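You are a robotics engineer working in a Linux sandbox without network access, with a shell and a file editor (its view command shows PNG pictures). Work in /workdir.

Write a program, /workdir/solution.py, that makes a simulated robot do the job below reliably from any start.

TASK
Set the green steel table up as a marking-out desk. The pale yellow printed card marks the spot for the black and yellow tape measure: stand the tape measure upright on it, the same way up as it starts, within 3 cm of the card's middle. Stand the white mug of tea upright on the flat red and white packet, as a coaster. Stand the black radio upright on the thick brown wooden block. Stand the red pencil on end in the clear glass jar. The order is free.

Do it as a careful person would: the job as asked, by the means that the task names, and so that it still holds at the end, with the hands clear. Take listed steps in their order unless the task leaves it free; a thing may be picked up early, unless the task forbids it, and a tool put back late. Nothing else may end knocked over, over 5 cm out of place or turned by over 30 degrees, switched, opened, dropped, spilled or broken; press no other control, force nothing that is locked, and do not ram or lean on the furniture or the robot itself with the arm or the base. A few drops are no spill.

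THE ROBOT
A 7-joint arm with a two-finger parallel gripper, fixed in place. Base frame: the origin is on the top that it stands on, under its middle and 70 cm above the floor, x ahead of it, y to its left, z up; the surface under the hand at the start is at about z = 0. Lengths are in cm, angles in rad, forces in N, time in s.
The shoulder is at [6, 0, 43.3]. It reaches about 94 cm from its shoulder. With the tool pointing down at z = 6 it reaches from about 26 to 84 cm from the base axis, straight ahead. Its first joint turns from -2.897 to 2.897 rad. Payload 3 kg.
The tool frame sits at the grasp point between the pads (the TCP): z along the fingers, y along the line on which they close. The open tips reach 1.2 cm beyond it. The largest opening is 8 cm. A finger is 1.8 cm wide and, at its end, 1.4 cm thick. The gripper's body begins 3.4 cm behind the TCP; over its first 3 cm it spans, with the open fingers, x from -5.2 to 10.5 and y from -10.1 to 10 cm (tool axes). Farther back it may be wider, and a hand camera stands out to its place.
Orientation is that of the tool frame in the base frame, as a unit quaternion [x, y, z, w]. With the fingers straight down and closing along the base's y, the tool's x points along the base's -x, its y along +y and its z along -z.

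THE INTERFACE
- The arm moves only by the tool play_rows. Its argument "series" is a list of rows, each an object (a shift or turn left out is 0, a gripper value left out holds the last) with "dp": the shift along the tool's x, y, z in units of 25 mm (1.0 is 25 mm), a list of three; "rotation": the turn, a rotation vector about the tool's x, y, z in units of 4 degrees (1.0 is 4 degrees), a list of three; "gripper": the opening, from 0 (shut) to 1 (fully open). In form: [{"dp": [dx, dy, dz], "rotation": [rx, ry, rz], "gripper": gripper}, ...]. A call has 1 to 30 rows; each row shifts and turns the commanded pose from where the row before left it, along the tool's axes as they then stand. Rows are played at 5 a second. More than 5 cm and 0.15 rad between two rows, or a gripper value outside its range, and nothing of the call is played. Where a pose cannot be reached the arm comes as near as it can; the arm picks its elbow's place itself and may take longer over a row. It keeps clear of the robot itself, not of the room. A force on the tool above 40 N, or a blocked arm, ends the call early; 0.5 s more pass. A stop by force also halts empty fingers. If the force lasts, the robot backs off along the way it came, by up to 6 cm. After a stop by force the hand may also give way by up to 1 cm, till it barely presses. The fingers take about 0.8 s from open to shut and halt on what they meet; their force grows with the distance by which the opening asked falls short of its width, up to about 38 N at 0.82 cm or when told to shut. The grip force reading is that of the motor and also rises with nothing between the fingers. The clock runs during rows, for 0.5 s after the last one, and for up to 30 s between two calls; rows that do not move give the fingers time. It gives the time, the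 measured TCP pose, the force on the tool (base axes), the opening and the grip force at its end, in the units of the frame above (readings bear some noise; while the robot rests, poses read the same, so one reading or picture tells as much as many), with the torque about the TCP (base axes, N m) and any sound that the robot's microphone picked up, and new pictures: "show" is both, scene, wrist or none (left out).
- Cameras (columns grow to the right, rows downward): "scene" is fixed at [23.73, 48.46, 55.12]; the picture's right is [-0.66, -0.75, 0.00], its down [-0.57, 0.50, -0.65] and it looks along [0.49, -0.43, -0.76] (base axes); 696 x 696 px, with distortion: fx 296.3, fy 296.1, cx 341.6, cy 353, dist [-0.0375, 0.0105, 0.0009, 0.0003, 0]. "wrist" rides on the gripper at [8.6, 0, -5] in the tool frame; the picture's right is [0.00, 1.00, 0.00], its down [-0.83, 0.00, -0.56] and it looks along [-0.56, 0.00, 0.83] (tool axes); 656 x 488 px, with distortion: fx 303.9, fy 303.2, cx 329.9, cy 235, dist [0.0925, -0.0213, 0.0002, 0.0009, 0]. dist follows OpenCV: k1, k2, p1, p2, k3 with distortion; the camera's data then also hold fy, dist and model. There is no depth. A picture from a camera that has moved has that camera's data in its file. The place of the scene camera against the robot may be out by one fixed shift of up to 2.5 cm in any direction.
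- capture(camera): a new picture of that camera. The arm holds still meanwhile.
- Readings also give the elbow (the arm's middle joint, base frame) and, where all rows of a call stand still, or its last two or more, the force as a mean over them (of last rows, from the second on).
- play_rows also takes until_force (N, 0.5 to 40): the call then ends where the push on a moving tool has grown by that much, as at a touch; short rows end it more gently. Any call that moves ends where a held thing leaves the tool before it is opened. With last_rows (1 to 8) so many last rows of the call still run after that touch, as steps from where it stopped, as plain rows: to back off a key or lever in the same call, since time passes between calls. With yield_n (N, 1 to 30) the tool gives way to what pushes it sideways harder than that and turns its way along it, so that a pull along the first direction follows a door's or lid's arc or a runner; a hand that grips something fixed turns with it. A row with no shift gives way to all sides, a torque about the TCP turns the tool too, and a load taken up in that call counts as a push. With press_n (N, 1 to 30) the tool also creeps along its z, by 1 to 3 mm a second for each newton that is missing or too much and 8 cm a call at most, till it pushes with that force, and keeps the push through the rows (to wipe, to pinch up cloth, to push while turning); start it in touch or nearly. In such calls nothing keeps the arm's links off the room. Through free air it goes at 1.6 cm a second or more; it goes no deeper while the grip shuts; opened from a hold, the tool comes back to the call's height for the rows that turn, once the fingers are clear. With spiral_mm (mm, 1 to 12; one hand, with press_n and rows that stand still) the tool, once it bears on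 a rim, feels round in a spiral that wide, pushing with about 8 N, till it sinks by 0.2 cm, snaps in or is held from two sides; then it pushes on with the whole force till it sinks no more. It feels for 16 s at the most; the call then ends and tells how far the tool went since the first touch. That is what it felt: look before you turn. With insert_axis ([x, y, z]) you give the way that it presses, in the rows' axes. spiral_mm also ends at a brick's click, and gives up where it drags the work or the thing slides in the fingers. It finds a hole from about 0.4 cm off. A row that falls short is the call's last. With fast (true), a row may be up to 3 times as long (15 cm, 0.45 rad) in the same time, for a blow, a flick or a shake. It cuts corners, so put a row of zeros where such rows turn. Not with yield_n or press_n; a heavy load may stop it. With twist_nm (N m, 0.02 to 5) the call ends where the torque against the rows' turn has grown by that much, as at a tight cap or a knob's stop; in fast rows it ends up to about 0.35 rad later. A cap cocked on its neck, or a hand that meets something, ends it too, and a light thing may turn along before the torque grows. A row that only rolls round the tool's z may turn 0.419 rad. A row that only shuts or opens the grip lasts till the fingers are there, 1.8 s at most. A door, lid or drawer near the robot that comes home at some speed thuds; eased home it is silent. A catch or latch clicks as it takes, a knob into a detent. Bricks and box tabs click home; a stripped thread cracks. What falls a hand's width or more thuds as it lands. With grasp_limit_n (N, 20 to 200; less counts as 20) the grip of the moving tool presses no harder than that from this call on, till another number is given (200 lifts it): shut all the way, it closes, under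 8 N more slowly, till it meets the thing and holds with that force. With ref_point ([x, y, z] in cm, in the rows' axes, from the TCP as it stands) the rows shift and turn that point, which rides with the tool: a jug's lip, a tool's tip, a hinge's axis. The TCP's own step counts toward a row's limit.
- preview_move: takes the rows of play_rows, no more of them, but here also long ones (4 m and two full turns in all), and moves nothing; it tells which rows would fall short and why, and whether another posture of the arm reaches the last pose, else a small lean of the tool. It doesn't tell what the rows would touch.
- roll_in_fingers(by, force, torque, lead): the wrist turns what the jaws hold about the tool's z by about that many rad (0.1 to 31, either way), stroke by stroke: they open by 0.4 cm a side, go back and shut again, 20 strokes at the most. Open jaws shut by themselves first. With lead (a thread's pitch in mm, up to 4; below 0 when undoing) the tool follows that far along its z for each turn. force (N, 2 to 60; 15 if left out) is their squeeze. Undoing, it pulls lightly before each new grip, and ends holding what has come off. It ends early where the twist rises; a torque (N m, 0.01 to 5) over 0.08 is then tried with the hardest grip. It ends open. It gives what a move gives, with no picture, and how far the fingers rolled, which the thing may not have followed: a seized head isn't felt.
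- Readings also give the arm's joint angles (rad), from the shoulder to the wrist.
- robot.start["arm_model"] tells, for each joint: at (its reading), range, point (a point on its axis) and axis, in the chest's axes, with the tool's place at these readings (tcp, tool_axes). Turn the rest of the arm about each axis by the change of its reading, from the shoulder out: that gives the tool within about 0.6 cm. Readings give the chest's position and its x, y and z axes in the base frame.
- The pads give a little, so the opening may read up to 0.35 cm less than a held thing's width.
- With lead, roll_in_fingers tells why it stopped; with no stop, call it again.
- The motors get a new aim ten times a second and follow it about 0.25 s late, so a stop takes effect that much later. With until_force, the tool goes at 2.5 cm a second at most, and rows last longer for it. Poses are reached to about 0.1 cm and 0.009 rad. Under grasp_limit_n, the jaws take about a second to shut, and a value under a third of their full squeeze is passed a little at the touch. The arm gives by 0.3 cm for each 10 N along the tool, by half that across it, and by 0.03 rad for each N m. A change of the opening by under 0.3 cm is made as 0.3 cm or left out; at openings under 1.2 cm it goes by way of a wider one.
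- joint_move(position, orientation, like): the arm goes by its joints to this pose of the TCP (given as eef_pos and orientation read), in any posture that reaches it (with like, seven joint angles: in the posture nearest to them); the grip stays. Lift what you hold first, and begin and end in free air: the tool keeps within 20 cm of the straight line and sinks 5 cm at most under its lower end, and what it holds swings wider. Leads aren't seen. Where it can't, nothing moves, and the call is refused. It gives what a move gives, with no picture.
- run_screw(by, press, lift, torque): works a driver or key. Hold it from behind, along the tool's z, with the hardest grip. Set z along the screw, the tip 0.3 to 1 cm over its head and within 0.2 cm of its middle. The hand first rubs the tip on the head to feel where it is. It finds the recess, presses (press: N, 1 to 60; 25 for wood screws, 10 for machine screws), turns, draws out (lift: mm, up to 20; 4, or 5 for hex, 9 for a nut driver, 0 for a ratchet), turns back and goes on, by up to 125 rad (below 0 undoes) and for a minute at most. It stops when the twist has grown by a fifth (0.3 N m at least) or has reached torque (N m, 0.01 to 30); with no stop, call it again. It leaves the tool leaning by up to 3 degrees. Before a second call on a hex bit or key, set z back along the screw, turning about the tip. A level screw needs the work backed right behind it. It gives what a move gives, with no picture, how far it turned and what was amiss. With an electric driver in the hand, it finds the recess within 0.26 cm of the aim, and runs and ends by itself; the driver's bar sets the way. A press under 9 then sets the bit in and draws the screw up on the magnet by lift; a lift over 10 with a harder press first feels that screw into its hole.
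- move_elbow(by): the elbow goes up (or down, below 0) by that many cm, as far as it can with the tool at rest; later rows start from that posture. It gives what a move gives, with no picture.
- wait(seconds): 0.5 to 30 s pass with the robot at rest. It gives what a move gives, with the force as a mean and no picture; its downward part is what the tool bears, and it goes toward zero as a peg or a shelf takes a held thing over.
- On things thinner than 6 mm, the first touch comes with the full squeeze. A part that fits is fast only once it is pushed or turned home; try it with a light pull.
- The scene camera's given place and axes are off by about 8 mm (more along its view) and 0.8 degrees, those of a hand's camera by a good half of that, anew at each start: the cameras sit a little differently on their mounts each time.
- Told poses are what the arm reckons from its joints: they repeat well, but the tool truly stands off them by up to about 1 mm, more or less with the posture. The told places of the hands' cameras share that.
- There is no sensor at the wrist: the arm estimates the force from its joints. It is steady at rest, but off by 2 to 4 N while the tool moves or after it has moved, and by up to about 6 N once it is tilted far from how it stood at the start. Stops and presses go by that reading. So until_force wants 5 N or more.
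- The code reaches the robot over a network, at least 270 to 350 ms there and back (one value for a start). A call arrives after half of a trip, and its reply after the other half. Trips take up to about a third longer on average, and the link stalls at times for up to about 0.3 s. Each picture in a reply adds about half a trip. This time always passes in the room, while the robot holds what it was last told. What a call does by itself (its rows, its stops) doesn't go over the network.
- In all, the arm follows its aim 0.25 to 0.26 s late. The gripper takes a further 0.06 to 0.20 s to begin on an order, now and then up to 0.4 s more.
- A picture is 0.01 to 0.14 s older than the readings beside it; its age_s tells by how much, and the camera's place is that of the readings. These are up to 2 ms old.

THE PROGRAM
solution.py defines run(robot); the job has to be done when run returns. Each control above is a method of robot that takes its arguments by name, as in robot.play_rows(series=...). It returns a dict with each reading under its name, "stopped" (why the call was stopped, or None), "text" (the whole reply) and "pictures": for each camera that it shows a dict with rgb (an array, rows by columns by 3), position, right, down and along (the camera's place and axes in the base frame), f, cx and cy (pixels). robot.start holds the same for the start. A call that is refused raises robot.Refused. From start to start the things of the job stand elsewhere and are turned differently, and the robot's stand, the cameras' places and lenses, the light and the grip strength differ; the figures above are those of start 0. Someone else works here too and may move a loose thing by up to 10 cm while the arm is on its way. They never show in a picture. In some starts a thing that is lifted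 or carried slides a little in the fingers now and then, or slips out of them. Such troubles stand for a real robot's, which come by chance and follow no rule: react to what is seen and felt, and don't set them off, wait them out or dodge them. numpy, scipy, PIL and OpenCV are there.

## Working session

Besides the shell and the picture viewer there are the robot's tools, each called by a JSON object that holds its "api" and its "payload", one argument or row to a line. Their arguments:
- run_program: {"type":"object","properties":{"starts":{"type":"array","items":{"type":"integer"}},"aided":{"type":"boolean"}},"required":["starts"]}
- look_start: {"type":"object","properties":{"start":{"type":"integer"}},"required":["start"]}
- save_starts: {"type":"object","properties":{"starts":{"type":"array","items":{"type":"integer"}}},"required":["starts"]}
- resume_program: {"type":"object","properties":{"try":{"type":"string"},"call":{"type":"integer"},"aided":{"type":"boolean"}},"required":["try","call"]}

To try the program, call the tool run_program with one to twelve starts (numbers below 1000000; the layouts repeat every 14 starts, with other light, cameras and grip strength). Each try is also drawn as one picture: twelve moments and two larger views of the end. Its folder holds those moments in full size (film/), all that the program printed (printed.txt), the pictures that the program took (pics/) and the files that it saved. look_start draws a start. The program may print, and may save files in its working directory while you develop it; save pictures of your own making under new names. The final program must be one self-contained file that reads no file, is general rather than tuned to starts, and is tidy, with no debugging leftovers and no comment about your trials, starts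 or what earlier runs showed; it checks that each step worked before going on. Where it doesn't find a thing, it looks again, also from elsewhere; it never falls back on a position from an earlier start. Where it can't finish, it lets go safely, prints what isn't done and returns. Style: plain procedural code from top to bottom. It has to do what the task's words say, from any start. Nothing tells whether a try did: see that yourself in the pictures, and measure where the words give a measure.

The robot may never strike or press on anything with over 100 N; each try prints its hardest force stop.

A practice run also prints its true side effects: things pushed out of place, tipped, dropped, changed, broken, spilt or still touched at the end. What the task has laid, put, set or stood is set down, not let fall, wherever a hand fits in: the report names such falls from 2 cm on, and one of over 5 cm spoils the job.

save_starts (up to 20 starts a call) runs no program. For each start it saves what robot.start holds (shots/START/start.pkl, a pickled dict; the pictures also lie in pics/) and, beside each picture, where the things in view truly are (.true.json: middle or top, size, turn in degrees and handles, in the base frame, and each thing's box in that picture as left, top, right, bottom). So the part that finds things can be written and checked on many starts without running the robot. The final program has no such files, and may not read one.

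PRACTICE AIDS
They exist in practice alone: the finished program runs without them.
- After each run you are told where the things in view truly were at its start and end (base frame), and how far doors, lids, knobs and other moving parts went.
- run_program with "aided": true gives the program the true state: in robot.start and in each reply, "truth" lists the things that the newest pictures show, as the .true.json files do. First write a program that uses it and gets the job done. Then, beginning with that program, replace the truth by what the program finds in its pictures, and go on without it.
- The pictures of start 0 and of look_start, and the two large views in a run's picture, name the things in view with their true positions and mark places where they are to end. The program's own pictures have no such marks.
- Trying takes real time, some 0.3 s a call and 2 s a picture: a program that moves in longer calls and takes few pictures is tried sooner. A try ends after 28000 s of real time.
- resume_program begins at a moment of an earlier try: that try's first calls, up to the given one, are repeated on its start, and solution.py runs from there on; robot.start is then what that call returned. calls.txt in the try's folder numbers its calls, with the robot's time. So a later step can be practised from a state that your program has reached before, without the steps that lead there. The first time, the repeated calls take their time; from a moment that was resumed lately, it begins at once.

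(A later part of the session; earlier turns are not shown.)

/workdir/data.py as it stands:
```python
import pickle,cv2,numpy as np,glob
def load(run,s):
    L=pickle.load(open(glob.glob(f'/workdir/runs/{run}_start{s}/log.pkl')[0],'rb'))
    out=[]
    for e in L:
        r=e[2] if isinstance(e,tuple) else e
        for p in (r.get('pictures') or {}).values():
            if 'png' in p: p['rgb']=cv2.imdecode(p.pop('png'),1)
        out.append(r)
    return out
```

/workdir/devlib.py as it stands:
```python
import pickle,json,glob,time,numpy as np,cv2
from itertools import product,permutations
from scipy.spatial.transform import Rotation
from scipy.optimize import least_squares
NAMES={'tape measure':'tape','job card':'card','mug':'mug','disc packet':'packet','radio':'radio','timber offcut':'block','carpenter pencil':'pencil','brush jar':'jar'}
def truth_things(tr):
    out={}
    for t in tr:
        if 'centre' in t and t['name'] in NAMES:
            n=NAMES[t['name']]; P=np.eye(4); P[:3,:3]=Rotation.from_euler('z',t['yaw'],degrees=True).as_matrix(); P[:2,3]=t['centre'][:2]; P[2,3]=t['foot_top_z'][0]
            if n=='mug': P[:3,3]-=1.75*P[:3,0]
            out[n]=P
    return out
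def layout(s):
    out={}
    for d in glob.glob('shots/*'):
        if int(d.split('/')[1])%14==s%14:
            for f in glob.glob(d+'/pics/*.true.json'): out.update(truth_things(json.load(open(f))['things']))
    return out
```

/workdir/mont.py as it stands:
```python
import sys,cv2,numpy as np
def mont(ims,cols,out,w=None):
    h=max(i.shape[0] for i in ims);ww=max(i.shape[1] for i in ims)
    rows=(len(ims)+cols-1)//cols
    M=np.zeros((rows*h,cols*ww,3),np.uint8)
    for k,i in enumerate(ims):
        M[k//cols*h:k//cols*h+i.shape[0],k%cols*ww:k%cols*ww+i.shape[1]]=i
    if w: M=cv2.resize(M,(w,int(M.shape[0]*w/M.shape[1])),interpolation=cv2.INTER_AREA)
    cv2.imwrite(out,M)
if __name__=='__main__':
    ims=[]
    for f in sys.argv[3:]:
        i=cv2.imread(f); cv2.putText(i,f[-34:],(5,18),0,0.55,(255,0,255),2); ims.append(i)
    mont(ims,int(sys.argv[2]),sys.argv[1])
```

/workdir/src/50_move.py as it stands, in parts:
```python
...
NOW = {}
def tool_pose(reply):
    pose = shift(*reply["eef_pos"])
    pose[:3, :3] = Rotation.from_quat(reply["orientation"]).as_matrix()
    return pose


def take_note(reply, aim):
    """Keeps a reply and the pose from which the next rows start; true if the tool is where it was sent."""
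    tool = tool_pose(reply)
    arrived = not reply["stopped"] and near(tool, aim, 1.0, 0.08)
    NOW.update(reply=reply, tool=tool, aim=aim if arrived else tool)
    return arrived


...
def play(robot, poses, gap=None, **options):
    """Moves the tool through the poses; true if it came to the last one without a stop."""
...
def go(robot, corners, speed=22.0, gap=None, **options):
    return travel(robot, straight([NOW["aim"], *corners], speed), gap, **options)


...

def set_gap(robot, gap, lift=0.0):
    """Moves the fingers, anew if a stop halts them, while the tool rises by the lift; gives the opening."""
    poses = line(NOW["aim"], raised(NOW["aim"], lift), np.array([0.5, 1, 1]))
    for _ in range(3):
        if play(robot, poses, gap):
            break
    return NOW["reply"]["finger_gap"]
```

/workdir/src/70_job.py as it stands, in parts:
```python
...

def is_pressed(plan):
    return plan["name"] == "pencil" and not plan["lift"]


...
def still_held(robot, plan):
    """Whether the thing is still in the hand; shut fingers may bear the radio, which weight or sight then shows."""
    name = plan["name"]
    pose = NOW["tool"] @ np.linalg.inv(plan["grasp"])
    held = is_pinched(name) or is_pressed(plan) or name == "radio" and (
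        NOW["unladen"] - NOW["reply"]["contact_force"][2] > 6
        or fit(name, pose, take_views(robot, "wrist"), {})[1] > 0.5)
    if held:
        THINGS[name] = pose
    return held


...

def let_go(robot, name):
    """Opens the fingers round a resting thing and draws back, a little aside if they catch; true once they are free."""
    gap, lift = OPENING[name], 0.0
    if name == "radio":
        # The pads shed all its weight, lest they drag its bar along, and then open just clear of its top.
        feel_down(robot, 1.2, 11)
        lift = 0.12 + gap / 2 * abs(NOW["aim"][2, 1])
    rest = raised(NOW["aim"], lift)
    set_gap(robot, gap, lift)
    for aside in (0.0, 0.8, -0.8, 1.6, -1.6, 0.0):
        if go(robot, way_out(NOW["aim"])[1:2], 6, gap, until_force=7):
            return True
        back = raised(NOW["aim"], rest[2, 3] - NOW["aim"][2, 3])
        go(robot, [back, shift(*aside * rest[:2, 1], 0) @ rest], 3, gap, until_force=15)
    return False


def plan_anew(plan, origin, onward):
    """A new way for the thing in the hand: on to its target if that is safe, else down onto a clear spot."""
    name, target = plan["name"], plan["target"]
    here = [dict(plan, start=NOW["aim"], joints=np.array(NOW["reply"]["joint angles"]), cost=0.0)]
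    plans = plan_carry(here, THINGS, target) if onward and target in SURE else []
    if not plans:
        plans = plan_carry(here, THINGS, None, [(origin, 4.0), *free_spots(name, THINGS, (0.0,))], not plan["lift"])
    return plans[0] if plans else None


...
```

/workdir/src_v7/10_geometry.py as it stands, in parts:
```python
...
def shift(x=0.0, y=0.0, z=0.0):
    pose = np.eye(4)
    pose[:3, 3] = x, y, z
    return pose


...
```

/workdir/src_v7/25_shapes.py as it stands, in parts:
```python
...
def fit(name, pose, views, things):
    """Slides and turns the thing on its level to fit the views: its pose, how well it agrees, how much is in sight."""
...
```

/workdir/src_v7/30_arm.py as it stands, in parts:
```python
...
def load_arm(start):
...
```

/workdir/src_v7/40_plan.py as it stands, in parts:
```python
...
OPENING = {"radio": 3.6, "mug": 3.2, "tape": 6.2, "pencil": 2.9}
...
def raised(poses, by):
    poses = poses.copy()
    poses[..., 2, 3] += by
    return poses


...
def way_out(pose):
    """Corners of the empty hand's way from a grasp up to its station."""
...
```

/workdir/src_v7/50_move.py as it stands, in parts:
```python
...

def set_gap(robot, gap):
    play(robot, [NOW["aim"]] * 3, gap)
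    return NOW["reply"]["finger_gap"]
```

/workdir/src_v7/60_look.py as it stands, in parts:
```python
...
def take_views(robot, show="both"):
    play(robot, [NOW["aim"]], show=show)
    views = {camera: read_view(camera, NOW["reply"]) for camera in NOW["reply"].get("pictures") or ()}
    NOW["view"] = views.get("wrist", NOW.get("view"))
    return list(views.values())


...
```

View /workdir/runs/034_start231/film.png

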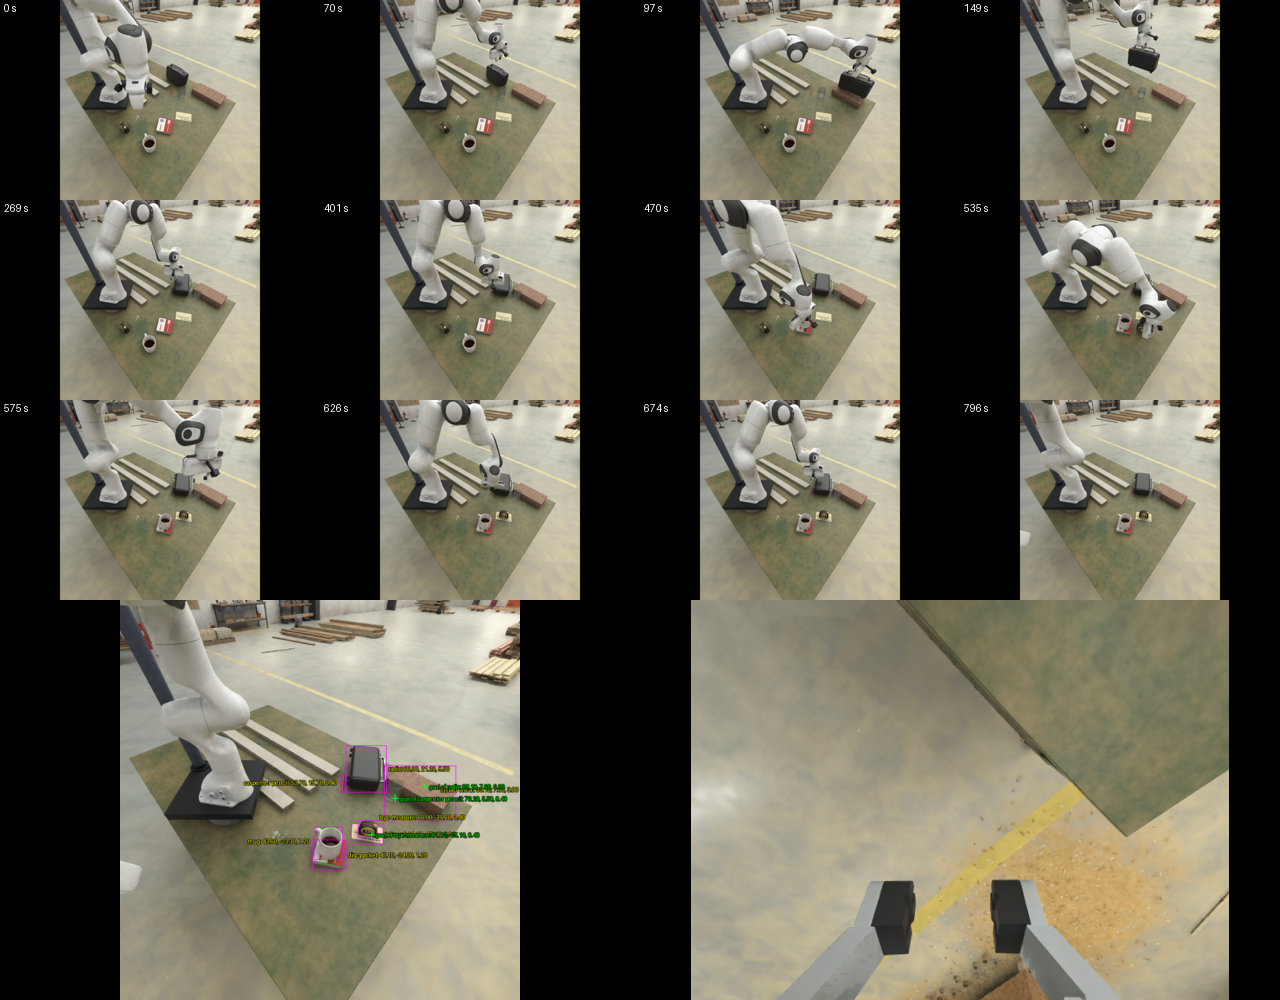

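```bash
cd /workdir; python - <<'E'
import re
def sub(f,a,b):
    t=open(f).read(); assert t.count(a)==1,(f,a,t.count(a)); open(f,'w').write(t.replace(a,b))
t=open('src/70_job.py').read()
i=t.index('def let_go'); j=t.index('def plan_anew')
t=t[:i]+'''def let_go(robot, name):
    """Opens the fingers round a resting thing and draws back, opening wider if they catch; true once they are free."""
    rest, heavy = NOW["aim"], name == "radio"
    for gap in np.linspace(OPENING[name], 8.0, 4):
        # Pads that still bear some of the radio's weight would drag its bar along.
        for _ in range(12):
            if heavy and load() > -1:
                go(robot, [raised(NOW["aim"], -0.15)], 2)
        set_gap(robot, gap)
        if heavy and load() < -3:
            go(robot, [raised(NOW["aim"], -0.03 * load())], 2, gap)
        if go(robot, way_out(NOW["aim"])[1:2], 6, gap, until_force=7) and not (heavy and load() > 6):
            return True
        go(robot, [rest], 3, gap, until_force=15)
    return False


'''+t[j:]
open('src/70_job.py','w').write(t)
sub('src/70_job.py','''def is_pressed(plan):''','''def load():
    """The weight that the hand has taken on since it gripped; below zero if it presses down."""
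    return NOW["unladen"] - NOW["reply"]["contact_force"][2]


def is_pressed(plan):''')
sub('src/70_job.py','''        NOW["unladen"] - NOW["reply"]["contact_force"][2] > 6
        or fit(name, pose, take_views(robot, "wrist"), {})[1] > 0.5)''','''        load() > 6 or fit(name, pose, take_views(robot, "wrist"), {})[1] > 0.5)''')
t=open('src/50_move.py').read()
t=t[:t.index('def set_gap')]+'''def set_gap(robot, gap):
    """Moves the fingers, anew if a stop halts them, and gives their opening."""
    for _ in range(3):
        if play(robot, [NOW["aim"]] * 3, gap):
            break
    return NOW["reply"]["finger_gap"]
'''
open('src/50_move.py','w').write(t)
E
grep -n "def load\|load(" src/*.py | head; ./mk.sh; cat mk.sh; cat build.sh; tail -c 200 src_v7/50_move.py | xxd | tail -2
```

```text
src/30_arm.py:80:def load_arm(start):
src/70_job.py:36:def load():
src/70_job.py:77:        load() > 6 or fit(name, pose, take_views(robot, "wrist"), {})[1] > 0.5)
src/70_job.py:177:            if heavy and load() > -1:
src/70_job.py:180:        if heavy and load() < -3:
src/70_job.py:181:            go(robot, [raised(NOW["aim"], -0.03 * load())], 2, gap)
src/70_job.py:182:        if go(robot, way_out(NOW["aim"])[1:2], 6, gap, until_force=7) and not (heavy and load() > 6):
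1623 ../solution.py
#!/bin/bash
cd /workdir/src; P=$(ls [0-8]*.py); [ "$1" = final ] || P="$P dev_log.py"; ../build.sh $P; python3 -m pyflakes ../solution.py 2>/dev/null; python3 -c "import ast;ast.parse(open('../solution.py').read())"; wc -l ../solution.py
#!/bin/bash
# usage: build.sh parts...
cd /workdir/src; python3 - "$@" <<'P'
import sys
open('/workdir/solution.py','w').write('\n\n'.join(open(f).read() for f in sys.argv[1:]))
Pbash: xxd: command not found
```

```bash
cd /workdir; sed -i 's/\bload()/burden()/g' src/70_job.py; cat src/x_rel.py; cat > src/x_hang.py <<'E'
def _run(robot):
    load_arm(robot.start) if 'arm_model' in robot.start else None
    take_note(robot.start, tool_pose(robot.start)); NOW['unladen']=0.2
    real=burden; state={'skip':True}
    _set=set_gap
    def fake(): return -2.0 if state['skip'] else real()
    def sg(r,g):
        x=_set(r,g); state['skip']=False; return x
    globals()['burden']=fake; globals()['set_gap']=sg
    print('let go',let_go(robot,'radio'))
    go(robot,[raised(NOW['aim'],5)],6)
    print(open('dev.txt').read())
E
cd src; ../build.sh $(ls [0-8]*.py) dev_log.py x_hang.py; sed -n 36,40p ../runs/034_start231/calls.txt | cut -c1-150
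```

```text
def run(robot):
    load_arm(robot.start)
    take_note(robot.start, tool_pose(robot.start))
    if NOW['reply']['finger_gap']>3:
        f=feel_down; globals()['feel_down']=lambda r,d,n: None if n==11 else f(r,d,n)
    else: feel_down(robot,3.3,7)
    let_go(robot,'radio'); rise(robot)
36 105.5 s play_rows
37 106.9 s play_rows
38 109.7 s play_rows
39 113.2 s play_rows
40 118.5 s joint_move
```

{"api": "resume_program", "payload": {
  "try": "034_start231",
  "call": 37
}}

```text
start 231: the program ran to its end; ended at 150 s after 27 calls; force stops 0; side effects: none; picture: runs/035_start231/film.png
truly, at the start (base frame, cm): tape measure middle [15.0, -26.5, 3.3], turned -45.0 degrees; job card middle [61.1, -15.1, 0.0], turned 168.0 degrees; mug middle [33.6, -37.8, 4.8], turned 117.0 degrees; disc packet middle [45.1, -24.2, 1.3], turned 77.0 degrees; radio middle [60.0, 32.4, 9.6], turned 129.0 degrees; timber offcut middle [88.2, 7.7, 3.0], turned -45.0 degrees; carpenter pencil middle [53.6, 15.7, 0.4], turned -101.0 degrees; brush jar top [62.6, 9.4, 0.4], turned -108.0 degrees
truly, at the end (base frame, cm): tape measure middle [15.0, -26.5, 3.3], turned -45.0 degrees; job card middle [61.1, -15.1, 0.0], turned 168.0 degrees; mug middle [33.6, -37.8, 4.8], turned 117.0 degrees; disc packet middle [45.1, -24.2, 1.3], turned 77.0 degrees; radio middle [87.3, 4.9, 15.6], turned 129.0 degrees; timber offcut middle [88.2, 7.7, 3.0], turned -45.0 degrees; carpenter pencil middle [53.6, 15.7, 0.4], turned -101.0 degrees; brush jar top [62.6, 9.4, 0.4], turned -108.0 degrees; radio volume knob middle [88.1, 12.1, 11.6], turned to 0.0 degrees (shut 0.0, open 270.0); radio tuning knob middle [85.1, 15.8, 11.6], turned to 0.0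 degrees (shut 0.0, open 270.0); brush jar middle [62.6, 9.4, 4.5], turned -108.0 degrees
truly, parts that move: radio volume knob turns from 0 (shut) to 270 (open) degrees: 0 at the start, 0 to 0 on the way, 0 at the end; radio tuning knob turns from 0 (shut) to 270 (open) degrees: 0 at the start, 0 to 0 on the way, 0 at the end
 3.62 q [0.1, 1.2, 0.1, 0.6, -0.1, 1.1, -2.2]
   #7 play_ 2  t120 [88.6, 7.88, 23.4] F [-0.9, -2.8, 0.6] gap 3.62 q [0.1, 1.2, 0.0, 0.6, -0.1, 1.2, -2.2]
   #8 play_ 2  t121 [88.55, 7.87, 23.19] F [-1.2, -2.3, 0.2] gap 3.62 q [0.1, 1.2, 0.0, 0.6, -0.1, 1.2, -2.2]
   #9 play_ 2  t122 [88.51, 7.86, 23.12] F [-0.2, -3.6, 2.0] gap 3.63 q [0.1, 1.2, 0.0, 0.7, -0.1, 1.1, -2.2]
   #10 play_ 3  t124 [88.45, 7.93, 23.14] F [-1.0, -2.2, 2.4] gap 5.04 q [0.1, 1.2, 0.0, 0.6, -0.1, 1.1, -2.2]
   #11 play_ 7  t126 [88.49, 7.97, 23.39] F [0.4, -0.4, -1.1] gap 5.0 q [0.1, 1.2, 0.1, 0.7, -0.1, 1.1, -2.2] stopped in row 3: the force on the tool changed by as much as was asked
   #12 play_ 2  t127 [88.63, 7.93, 23.41] F [-1.5, -0.1, -1.9] gap 5.02 q [0.1, 1.2, 0.1, 0.6, -0.1, 1.2, -2.2]
   #13 play_ 2  t128 [88.6, 7.88, 23.4] F [0.4, -0.8, -1.6] gap 5.0 q [0.1, 1.2, 0.1, 0.6, -0.1, 1.2, -2.2]
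   #14 play_ 2  t129 [88.61, 7.87, 23.2] F [-0.8, -0.2, 0.2] gap 5.03 q [0.1, 1.2, 0.1, 0.6, -0.1, 1.2, -2.2]
   #15 play_ 2  t131 [88.62, 7.87, 23.16] F [0.0, -0.4, 1.0] gap 5.02 q [0.1, 1.2, 0.1, 0.6, -0.1, 1.2, -2.2]
   #16 play_ 2  t132 [88.61, 7.86, 23.15] F [1.1, -0.4, 3.4] gap 5.0 q [0.1, 1.2, 0.1, 0.6, -0.1, 1.2, -2.2]
   #17 play_ 3  t134 [88.56, 7.94, 23.27] F [0.7, 0.9, 5.0] gap 6.46 q [0.1, 1.2, 0.1, 0.6, -0.1, 1.2, -2.2]
   #18 play_ 2  t135 [88.53, 7.92, 23.28] F [0.4, 0.6, 3.8] gap 6.46 q [0.1, 1.2, 0.1, 0.6, -0.1, 1.2, -2.2]
   #19 play_ 7  t136 [88.5, 7.86, 23.61] F [-1.9, -1.4, -1.6] gap 6.52 q [0.1, 1.2, 0.1, 0.7, -0.1, 1.1, -2.2] stopped in row 3: the force on the tool changed by as much as was asked
   #20 play_ 2  t138 [88.71, 7.98, 23.47] F [-1.6, -2.3, -1.9] gap 6.52 q [0.1, 1.3, 0.1, 0.6, -0.1, 1.2, -2.2]
   #21 play_ 2  t139 [88.73, 7.98, 23.46] F [-1.5, -1.4, -1.1] gap 6.51 q [0.1, 1.3, 0.1, 0.6, -0.1, 1.2, -2.2]
   #22 play_ 2  t140 [88.63, 7.99, 23.28] F [-0.9, -0.3, 0.3] gap 6.5 q [0.1, 1.2, 0.1, 0.6, -0.1, 1.2, -2.2]
   #23 play_ 2  t142 [88.63, 8.0, 23.23] F [0.0, -0.5, 1.3] gap 6.49 q [0.1, 1.2, 0.1, 0.6, -0.1, 1.2, -2.2]
   #24 play_ 3  t143 [88.58, 8.06, 23.31] F [1.1, 0.9, 3.4] gap 7.95 q [0.1, 1.3, 0.1, 0.6, -0.1, 1.2, -2.2]
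   #25 play_ 2  t145 [88.61, 8.01, 23.27] F [-0.5, 1.2, 2.3] gap 7.97 q [0.1, 1.3, 0.1, 0.6, -0.1, 1.2, -2.2]
   #26 play_ 7  t147 [88.37, 8.02, 27.41] F [-0.3, -1.0, 0.6] gap 7.99 q [0.1, 1.2, 0.1, 0.7, -0.1, 1.2, -2.2]
   #27 play_ 8  t150 [88.3, 8.0, 32.4] F [-1.4, -0.2, -1.7] gap 7.99 q [0.1, 1.2, 0.1, 0.5, -0.1, 1.4, -2.2]
```

```bash
cd /workdir; python - <<'E'
t=open('src/70_job.py').read()
i=t.index('def let_go'); j=t.index('def plan_anew')
t=t[:i]+'''def is_hooked(name):
    return name == "radio" and burden() > 6


def let_go(robot, name):
    """Opens the fingers round a resting thing and draws back, opening wider if they catch; true once they are free."""
    rest = NOW["aim"]
    for gap in np.linspace(OPENING[name], 8.0, 4):
        # Pads that still bear some of the radio's weight would drag its bar along, so they go down onto its top.
        for _ in range(12):
            if name == "radio" and burden() > -1:
                go(robot, [raised(NOW["aim"], -0.15)], 2)
        set_gap(robot, gap)
        if name == "radio":
            go(robot, [raised(NOW["aim"], 0.8)], 3, gap)
        if not is_hooked(name) and go(robot, way_out(NOW["aim"])[1:2], 6, gap, until_force=7) and not is_hooked(name):
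            return True
        go(robot, [rest], 3, gap, until_force=15)
    return False


'''+t[j:]
open('src/70_job.py','w').write(t)
E
cd src; sed -i "s/    print(open('dev.txt').read())//" x_hang.py; ../build.sh $(ls [0-8]*.py) dev_log.py x_hang.py
```

```text
(no output)
```

{"api": "resume_program", "payload": {
  "try": "034_start231",
  "call": 37
}}

```text
start 231: the program ran to its end; ended at 157 s after 34 calls; force stops 0; side effects: none; picture: runs/036_start231/film.png
truly, at the start (base frame, cm): tape measure middle [15.0, -26.5, 3.3], turned -45.0 degrees; job card middle [61.1, -15.1, 0.0], turned 168.0 degrees; mug middle [33.6, -37.8, 4.8], turned 117.0 degrees; disc packet middle [45.1, -24.2, 1.3], turned 77.0 degrees; radio middle [60.0, 32.4, 9.6], turned 129.0 degrees; timber offcut middle [88.2, 7.7, 3.0], turned -45.0 degrees; carpenter pencil middle [53.6, 15.7, 0.4], turned -101.0 degrees; brush jar top [62.6, 9.4, 0.4], turned -108.0 degrees
truly, at the end (base frame, cm): tape measure middle [15.0, -26.5, 3.3], turned -45.0 degrees; job card middle [61.1, -15.1, 0.0], turned 168.0 degrees; mug middle [33.6, -37.8, 4.8], turned 117.0 degrees; disc packet middle [45.1, -24.2, 1.3], turned 77.0 degrees; radio middle [86.7, 4.5, 15.6], turned 128.0 degrees; timber offcut middle [88.2, 7.7, 3.0], turned -45.0 degrees; carpenter pencil middle [53.6, 15.7, 0.4], turned -101.0 degrees; brush jar top [62.6, 9.4, 0.4], turned -108.0 degrees; radio volume knob middle [87.6, 11.7, 11.6], turned to 0.0 degrees (shut 0.0, open 270.0); radio tuning knob middle [84.7, 15.4, 11.6], turned to 0.0 degrees (shut 0.0, open 270.0); brush jar middle [62.6, 9.4, 4.5], turned -108.0 degrees
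truly, parts that move: radio volume knob turns from 0 (shut) to 270 (open) degrees: 0 at the start, 0 to 0 on the way, 0 at the end; radio tuning knob turns from 0 (shut) to 270 (open) degrees: 0 at the start, 0 to 0 on the way, 0 at the end
let go False
```

```bash
cd /workdir; cut -c1-100 runs/036_start231/dev.txt; ./mk.sh
```

```text
   #1 play_ 3  t108 [88.65, 7.92, 23.55] F [-1.5, -0.4, -11.5] gap 3.61 q [0.1, 1.2, 0.0, 0.6, -0.1,
   #2 play_ 4  t110 [88.65, 7.94, 24.31] F [-0.9, 0.0, -11.0] gap 3.61 q [0.1, 1.2, 0.0, 0.6, -0.1, 
   #3 play_ 4  t112 [88.66, 7.81, 23.69] F [0.8, -2.0, -8.1] gap 3.62 q [0.1, 1.2, 0.0, 0.6, -0.1, 1
   #4 play_ 2  t113 [88.67, 7.76, 23.65] F [1.2, -3.1, -5.7] gap 3.62 q [0.1, 1.2, 0.0, 0.6, -0.1, 1
   #5 play_ 2  t114 [88.57, 7.82, 23.45] F [1.2, -3.3, -6.2] gap 3.62 q [0.1, 1.2, 0.0, 0.6, -0.1, 1
   #6 play_ 2  t116 [88.59, 7.9, 23.44] F [0.2, -2.8, -3.0] gap 3.62 q [0.1, 1.2, 0.0, 0.6, -0.1, 1.
   #7 play_ 2  t117 [88.6, 7.91, 23.37] F [-0.8, -1.7, -1.4] gap 3.62 q [0.1, 1.2, 0.0, 0.6, -0.1, 1
   #8 play_ 2  t118 [88.5, 7.84, 23.19] F [0.3, -2.9, -1.7] gap 3.62 q [0.1, 1.2, 0.0, 0.7, -0.1, 1.
   #9 play_ 2  t119 [88.5, 7.84, 23.19] F [-0.6, -2.2, 0.6] gap 3.62 q [0.1, 1.2, 0.0, 0.7, -0.1, 1.
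   #10 play_ 2  t120 [88.49, 7.84, 23.18] F [-0.3, -3.1, 2.3] gap 3.63 q [0.1, 1.2, 0.0, 0.7, -0.1, 
   #11 play_ 3  t123 [88.47, 7.82, 23.16] F [-0.1, 0.0, -1.3] gap 5.02 q [0.1, 1.2, 0.0, 0.7, -0.1, 
   #12 play_ 4  t124 [88.49, 7.94, 23.4] F [0.1, 0.2, -6.2] gap 5.03 q [0.1, 1.2, 0.0, 0.6, -0.1, 1.
   #13 play_ 2  t126 [88.56, 7.9, 23.57] F [-0.3, 0.1, -11.2] gap 5.04 q [0.1, 1.2, 0.0, 0.7, -0.1, 
   #14 play_ 2  t127 [88.53, 7.96, 23.57] F [-1.5, 1.0, -8.6] gap 5.04 q [0.1, 1.2, 0.0, 0.7, -0.1, 
   #15 play_ 2  t128 [88.56, 7.94, 23.49] F [-2.9, 2.0, -5.7] gap 5.03 q [0.1, 1.2, 0.0, 0.6, -0.1, 
   #16 play_ 2  t129 [88.52, 7.93, 23.46] F [-1.5, 0.3, -5.1] gap 5.04 q [0.1, 1.2, 0.0, 0.7, -0.1, 
   #17 play_ 2  t131 [88.48, 7.9, 23.42] F [-1.1, -1.9, -0.7] gap 5.04 q [0.1, 1.2, 0.0, 0.7, -0.1, 
   #18 play_ 2  t132 [88.44, 7.88, 23.26] F [-1.5, -0.7, -0.1] gap 5.04 q [0.1, 1.2, 0.0, 0.7, -0.1,
   #19 play_ 2  t133 [88.45, 7.88, 23.22] F [-1.6, -0.7, 1.2] gap 5.04 q [0.1, 1.2, 0.0, 0.7, -0.1, 
   #20 play_ 3  t135 [88.39, 7.9, 23.22] F [-0.9, 1.3, 2.5] gap 6.54 q [0.1, 1.2, 0.0, 0.7, -0.1, 1.
   #21 play_ 4  t137 [88.42, 7.9, 23.47] F [0.1, -0.2, -10.3] gap 6.56 q [0.1, 1.2, 0.1, 0.7, -0.1, 
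   #22 play_ 2  t138 [88.51, 7.97, 23.65] F [-0.8, -0.2, -11.7] gap 6.56 q [0.1, 1.2, 0.1, 0.7, -0.1
   #23 play_ 2  t139 [88.51, 7.96, 23.53] F [-0.4, -0.4, -10.8] gap 6.56 q [0.1, 1.2, 0.1, 0.7, -0.1
   #24 play_ 2  t140 [88.46, 7.91, 23.5] F [-1.4, 0.1, -8.3] gap 6.56 q [0.1, 1.2, 0.1, 0.7, -0.1, 1
   #25 play_ 2  t142 [88.4, 7.88, 23.46] F [-0.8, -1.3, -5.4] gap 6.56 q [0.1, 1.2, 0.1, 0.7, -0.1, 
   #26 play_ 2  t143 [88.42, 7.89, 23.45] F [-0.9, -0.3, -2.0] gap 6.54 q [0.1, 1.2, 0.0, 0.7, -0.1,
   #27 play_ 2  t144 [88.43, 7.88, 23.35] F [-0.9, 0.0, -0.2] gap 6.54 q [0.1, 1.2, 0.0, 0.7, -0.1, 
   #28 play_ 2  t146 [88.41, 7.85, 23.22] F [0.1, -0.1, 1.1] gap 6.53 q [0.1, 1.2, 0.0, 0.7, -0.1, 1
   #29 play_ 2  t147 [88.4, 7.86, 23.21] F [1.3, -1.2, 3.1] gap 6.53 q [0.1, 1.2, 0.0, 0.7, -0.1, 1.
   #30 play_ 3  t149 [88.34, 7.88, 23.24] F [-0.8, 0.3, 1.0] gap 8.0 q [0.1, 1.2, 0.0, 0.7, -0.1, 1.
   #31 play_ 4  t151 [88.33, 7.96, 23.83] F [-0.6, -0.1, -0.1] gap 8.0 q [0.1, 1.2, 0.1, 0.7, -0.1, 
   #32 play_ 7  t153 [88.26, 7.93, 26.29] F [-1.6, -0.9, 4.5] gap 8.0 q [0.1, 1.1, 0.1, 0.7, -0.1, 1
   #33 play_ 9  t155 [88.19, 7.97, 26.31] F [-2.8, 1.5, 1.8] gap 8.0 q [0.1, 1.1, 0.1, 0.7, -0.1, 1.
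   #34 play_ 8  t157 [88.24, 7.92, 31.18] F [-1.2, -0.2, -0.4] gap 8.0 q [0.1, 1.1, 0.1, 0.6, -0.1, 
1627 ../solution.py
```

```bash
cd /workdir; cat > u80.py <<'E'
import pickle,numpy as np,sys
from scipy.spatial.transform import Rotation as R
def show(f,ns):
    for name,kw,r in pickle.load(open(f,'rb')):
        if r.get('n') in ns and 'torque' in r:
            M=R.from_quat(r['orientation']).as_matrix()
            print(r['n'],r['eef_pos'][2],'gap',r['finger_gap'],'F',np.round(np.array(r['contact_force'])@M,1),'T',np.round(np.array(r['torque'])@M,2),(r['stopped'] or '')[:60])
show('runs/034_start231/log.pkl',range(25,41)); print(); show('runs/036_start231/log.pkl',(1,2,10,11,12,13,20,21,22,30,31,32,33,34))
E
python u80.py; grep "#32" runs/036_start231/dev.txt | cut -c100-400
OMP_NUM_THREADS=1 python - <<'E'
from lib import *
L=load('034',231)
o=[cv2.resize(r['pictures']['wrist']['rgb'][...,::-1],None,fx=.7,fy=.7) for r in L if r.get('n') in (25,29,35,41)]
mont(o,2,'v/a.png')
E
```

```text
25 17.33 gap 3.56 F [-0.3  0.9 -0.3] T [ 0.12  0.08 -0.14] 
26 17.15 gap 0.0 F [-0.3  2.2  5.1] T [0.13 0.12 0.01] 
27 18.46 gap 0.0 F [-1.6  1.5 10.2] T [0.07 0.2  0.02] 
28 18.47 gap 0.0 F [-1.   1.9 11. ] T [ 0.08 -0.05 -0.08] 
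29 18.49 gap 0.0 F [-1.   1.8 11. ] T [ 0.07 -0.05 -0.08] 
30 25.27 gap 0.0 F [-1.3  1.7 11.1] T [ 0.11 -0.04 -0.18] 
31 25.23 gap 0.0 F [-0.8  1.  10.3] T [ 0.14 -0.02 -0.01] 
32 25.26 gap 0.0 F [-1.   1.  10.3] T [ 0.13 -0.01  0.01] 
33 25.27 gap 0.0 F [-0.7  1.3 10.6] T [ 0.1  -0.18  0.12] 
34 23.75 gap 0.0 F [2.2 2.  8.1] T [ 0.2   0.   -0.13] stopped in row 13: the force on the tool changed by as much 
35 23.78 gap 0.0 F [1.8 2.5 6.7] T [ 0.26 -0.01 -0.13] 
36 23.41 gap 0.0 F [2.6 2.5 6.2] T [ 0.49  0.04 -0.12] stopped in row 4: the force on the tool changed by as much a
37 23.5 gap 3.61 F [-1.7  2.4 11.2] T [ 0.43 -0.11 -0.02] 
38 27.74 gap 3.61 F [-1.4  1.5 10.4] T [ 0.3  -0.08 -0.09] 
39 39.87 gap 3.61 F [-1.2  1.7 10.9] T [ 0.48 -0.19 -0.09] 
40 39.67 gap 3.6 F [-3.3 -1.1 10.6] T [ 0.08 -0.01 -0.  ] 

1 23.55 gap 3.61 F [-1.7  2.4 11.2] T [ 0.42 -0.09 -0.05] 
2 24.31 gap 3.61 F [-1.5  1.7 10.8] T [ 0.24 -0.12 -0.12] 
10 23.18 gap 3.63 F [ 2.2  2.2 -2.3] T [ 0.17 -0.12 -0.04] 
11 23.16 gap 5.02 F [-0.2  0.2  1.3] T [ 0.15  0.06 -0.2 ] 
12 23.4 gap 5.03 F [-0.6  0.3  6.2] T [ 0.17  0.05 -0.17] 
13 23.57 gap 5.04 F [-1.2  1.2 11.1] T [ 0.44  0.17 -0.13] 
20 23.22 gap 6.54 F [-1.3 -0.5 -2.6] T [-0.14 -0.02  0.2 ] 
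21 23.47 gap 6.56 F [-0.6  1.  10.2] T [ 0.39 -0.1  -0.03] 
22 23.65 gap 6.56 F [-1.4  1.8 11.5] T [ 0.51 -0.01 -0.12] 
30 23.24 gap 8.0 F [-0.7  0.3 -1.1] T [ 0.14 -0.06  0.02] 
31 23.83 gap 8.0 F [-0.4  0.5  0. ] T [ 0.15  0.   -0.11] 
32 26.29 gap 8.0 F [-0.1  1.4 -4.7] T [-0.15  0.01  0.06] stopped in row 5: the force on the tool changed by as much a
33 26.31 gap 8.0 F [-2.9  0.8 -2.1] T [-0.12  0.37 -0.12] stopped in row 5: the force on the tool changed by as much a
34 31.18 gap 8.0 F [-0.7  1.   0.2] T [ 0.2   0.02 -0.05] 
1.2, -2.2] stopped in row 5: the force on the tool changed by as much as was asked
```

View /workdir/v/a.png

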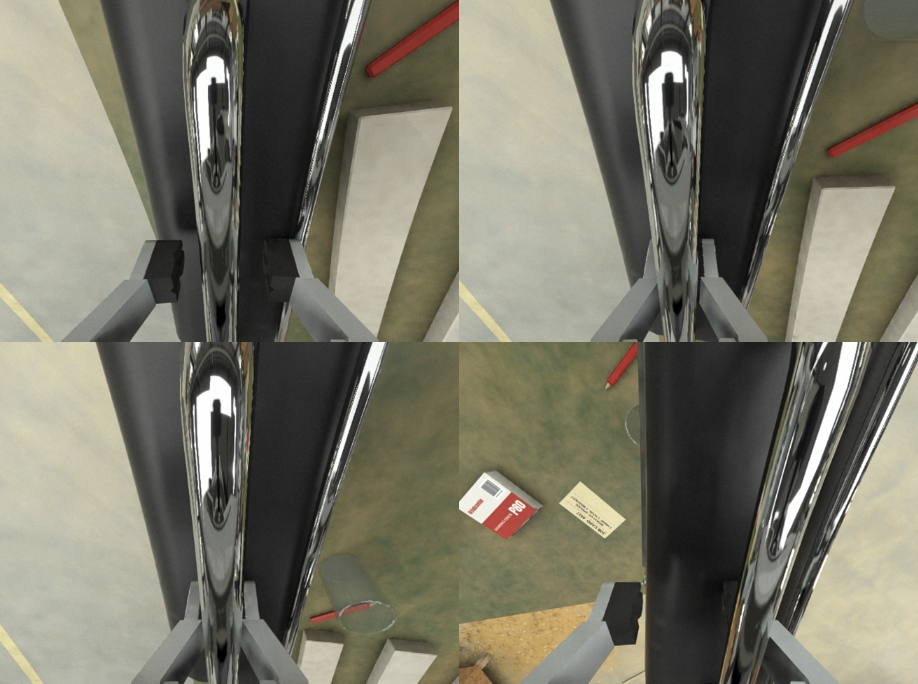

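```bash
cd /workdir; python - <<'E'
t=open('src/70_job.py').read()
i=t.index('def let_go'); j=t.index('def plan_anew')
t=t[:i]+'''def let_go(robot, name):
    """Opens the fingers round a resting thing and draws back, opening fully if they catch; true once they are free."""
    rest = NOW["aim"]
    for gap, aside in ((OPENING[name], 0.0), (8.0, 0.0), (8.0, 1.5), (8.0, -1.5), (8.0, 0.0)):
        # Pads that still bear some of the radio's weight would drag its bar along, so they go down onto its top.
        for _ in range(12):
            if name == "radio" and burden() > -1:
                go(robot, [raised(NOW["aim"], -0.15)], 2)
        set_gap(robot, gap)
        clear = NOW["aim"] @ shift(y=aside)
        go(robot, [clear, raised(clear, 0.7 * (name == "radio"))], 0.5, gap)
        if not is_hooked(name) and go(robot, way_out(NOW["aim"])[1:2], 6, gap, until_force=12) and not is_hooked(name):
            return True
        go(robot, [rest], 3, gap, until_force=15)
    return False


'''+t[j:]
open('src/70_job.py','w').write(t)
E
cd src; ../build.sh $(ls [0-8]*.py) dev_log.py x_hang.py
```

```text
(no output)
```

{"api": "resume_program", "payload": {
  "try": "034_start231",
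  "call": 37
}}

```text
start 231: the program ran to its end; ended at 132 s after 13 calls; force stops 0; side effects: none; picture: runs/037_start231/film.png
truly, at the start (base frame, cm): tape measure middle [15.0, -26.5, 3.3], turned -45.0 degrees; job card middle [61.1, -15.1, 0.0], turned 168.0 degrees; mug middle [33.6, -37.8, 4.8], turned 117.0 degrees; disc packet middle [45.1, -24.2, 1.3], turned 77.0 degrees; radio middle [60.0, 32.4, 9.6], turned 129.0 degrees; timber offcut middle [88.2, 7.7, 3.0], turned -45.0 degrees; carpenter pencil middle [53.6, 15.7, 0.4], turned -101.0 degrees; brush jar top [62.6, 9.4, 0.4], turned -108.0 degrees
truly, at the end (base frame, cm): tape measure middle [15.0, -26.5, 3.3], turned -45.0 degrees; job card middle [61.1, -15.1, 0.0], turned 168.0 degrees; mug middle [33.6, -37.8, 4.8], turned 117.0 degrees; disc packet middle [45.1, -24.2, 1.3], turned 77.0 degrees; radio middle [87.4, 4.9, 15.6], turned 128.0 degrees; timber offcut middle [88.2, 7.7, 3.0], turned -45.0 degrees; carpenter pencil middle [53.6, 15.7, 0.4], turned -101.0 degrees; brush jar top [62.6, 9.4, 0.4], turned -108.0 degrees; radio volume knob middle [88.3, 12.2, 11.6], turned to 0.0 degrees (shut 0.0, open 270.0); radio tuning knob middle [85.4, 15.9, 11.6], turned to 0.0 degrees (shut 0.0, open 270.0); brush jar middle [62.6, 9.4, 4.5], turned -108.0 degrees
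truly, parts that move: radio volume knob turns from 0 (shut) to 270 (open) degrees: 0 at the start, 0 to 0 on the way, 0 at the end; radio tuning knob turns from 0 (shut) to 270 (open) degrees: 0 at the start, 0 to 0 on the way, 0 at the end
let go True
```

```bash
cd /workdir; cut -c1-85 runs/037_start231/dev.txt; ./mk.sh
```

```text
   #1 play_ 3  t108 [88.65, 7.92, 23.55] F [-1.5, -0.4, -11.5] gap 3.61 q [0.1, 1.2, 
   #2 play_ 13  t112 [88.65, 7.91, 24.16] F [-0.8, -0.9, -11.8] gap 3.61 q [0.1, 1.2,
   #3 play_ 3  t113 [88.64, 7.85, 23.65] F [-0.4, -1.7, -8.9] gap 3.62 q [0.1, 1.2, 0
   #4 play_ 2  t114 [88.65, 7.79, 23.6] F [0.5, -2.8, -6.4] gap 3.62 q [0.1, 1.2, 0.0
   #5 play_ 2  t116 [88.62, 7.79, 23.52] F [0.9, -3.6, -5.6] gap 3.62 q [0.1, 1.2, 0.
   #6 play_ 2  t117 [88.62, 7.77, 23.43] F [0.9, -3.4, -5.6] gap 3.62 q [0.1, 1.2, 0.
   #7 play_ 2  t119 [88.59, 7.89, 23.37] F [-1.7, -1.8, -1.0] gap 3.62 q [0.1, 1.2, 0
   #8 play_ 2  t120 [88.56, 7.87, 23.18] F [-2.4, -1.5, -0.8] gap 3.62 q [0.1, 1.2, 0
   #9 play_ 2  t121 [88.56, 7.86, 23.16] F [-2.8, -1.4, 1.2] gap 3.62 q [0.1, 1.2, 0.
   #10 play_ 3  t123 [88.52, 8.04, 23.36] F [-0.2, 2.3, 3.5] gap 7.96 q [0.1, 1.2, 0.
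   #11 play_ 13  t126 [88.58, 7.88, 23.71] F [-0.5, -0.8, -0.2] gap 8.0 q [0.1, 1.2, 
   #12 play_ 7  t129 [88.34, 7.89, 27.93] F [-0.4, -0.5, -1.2] gap 8.0 q [0.1, 1.1, 0
   #13 play_ 8  t132 [88.21, 7.93, 32.97] F [-0.5, -0.1, 0.0] gap 8.0 q [0.1, 1.2, 0.
1627 ../solution.py
```

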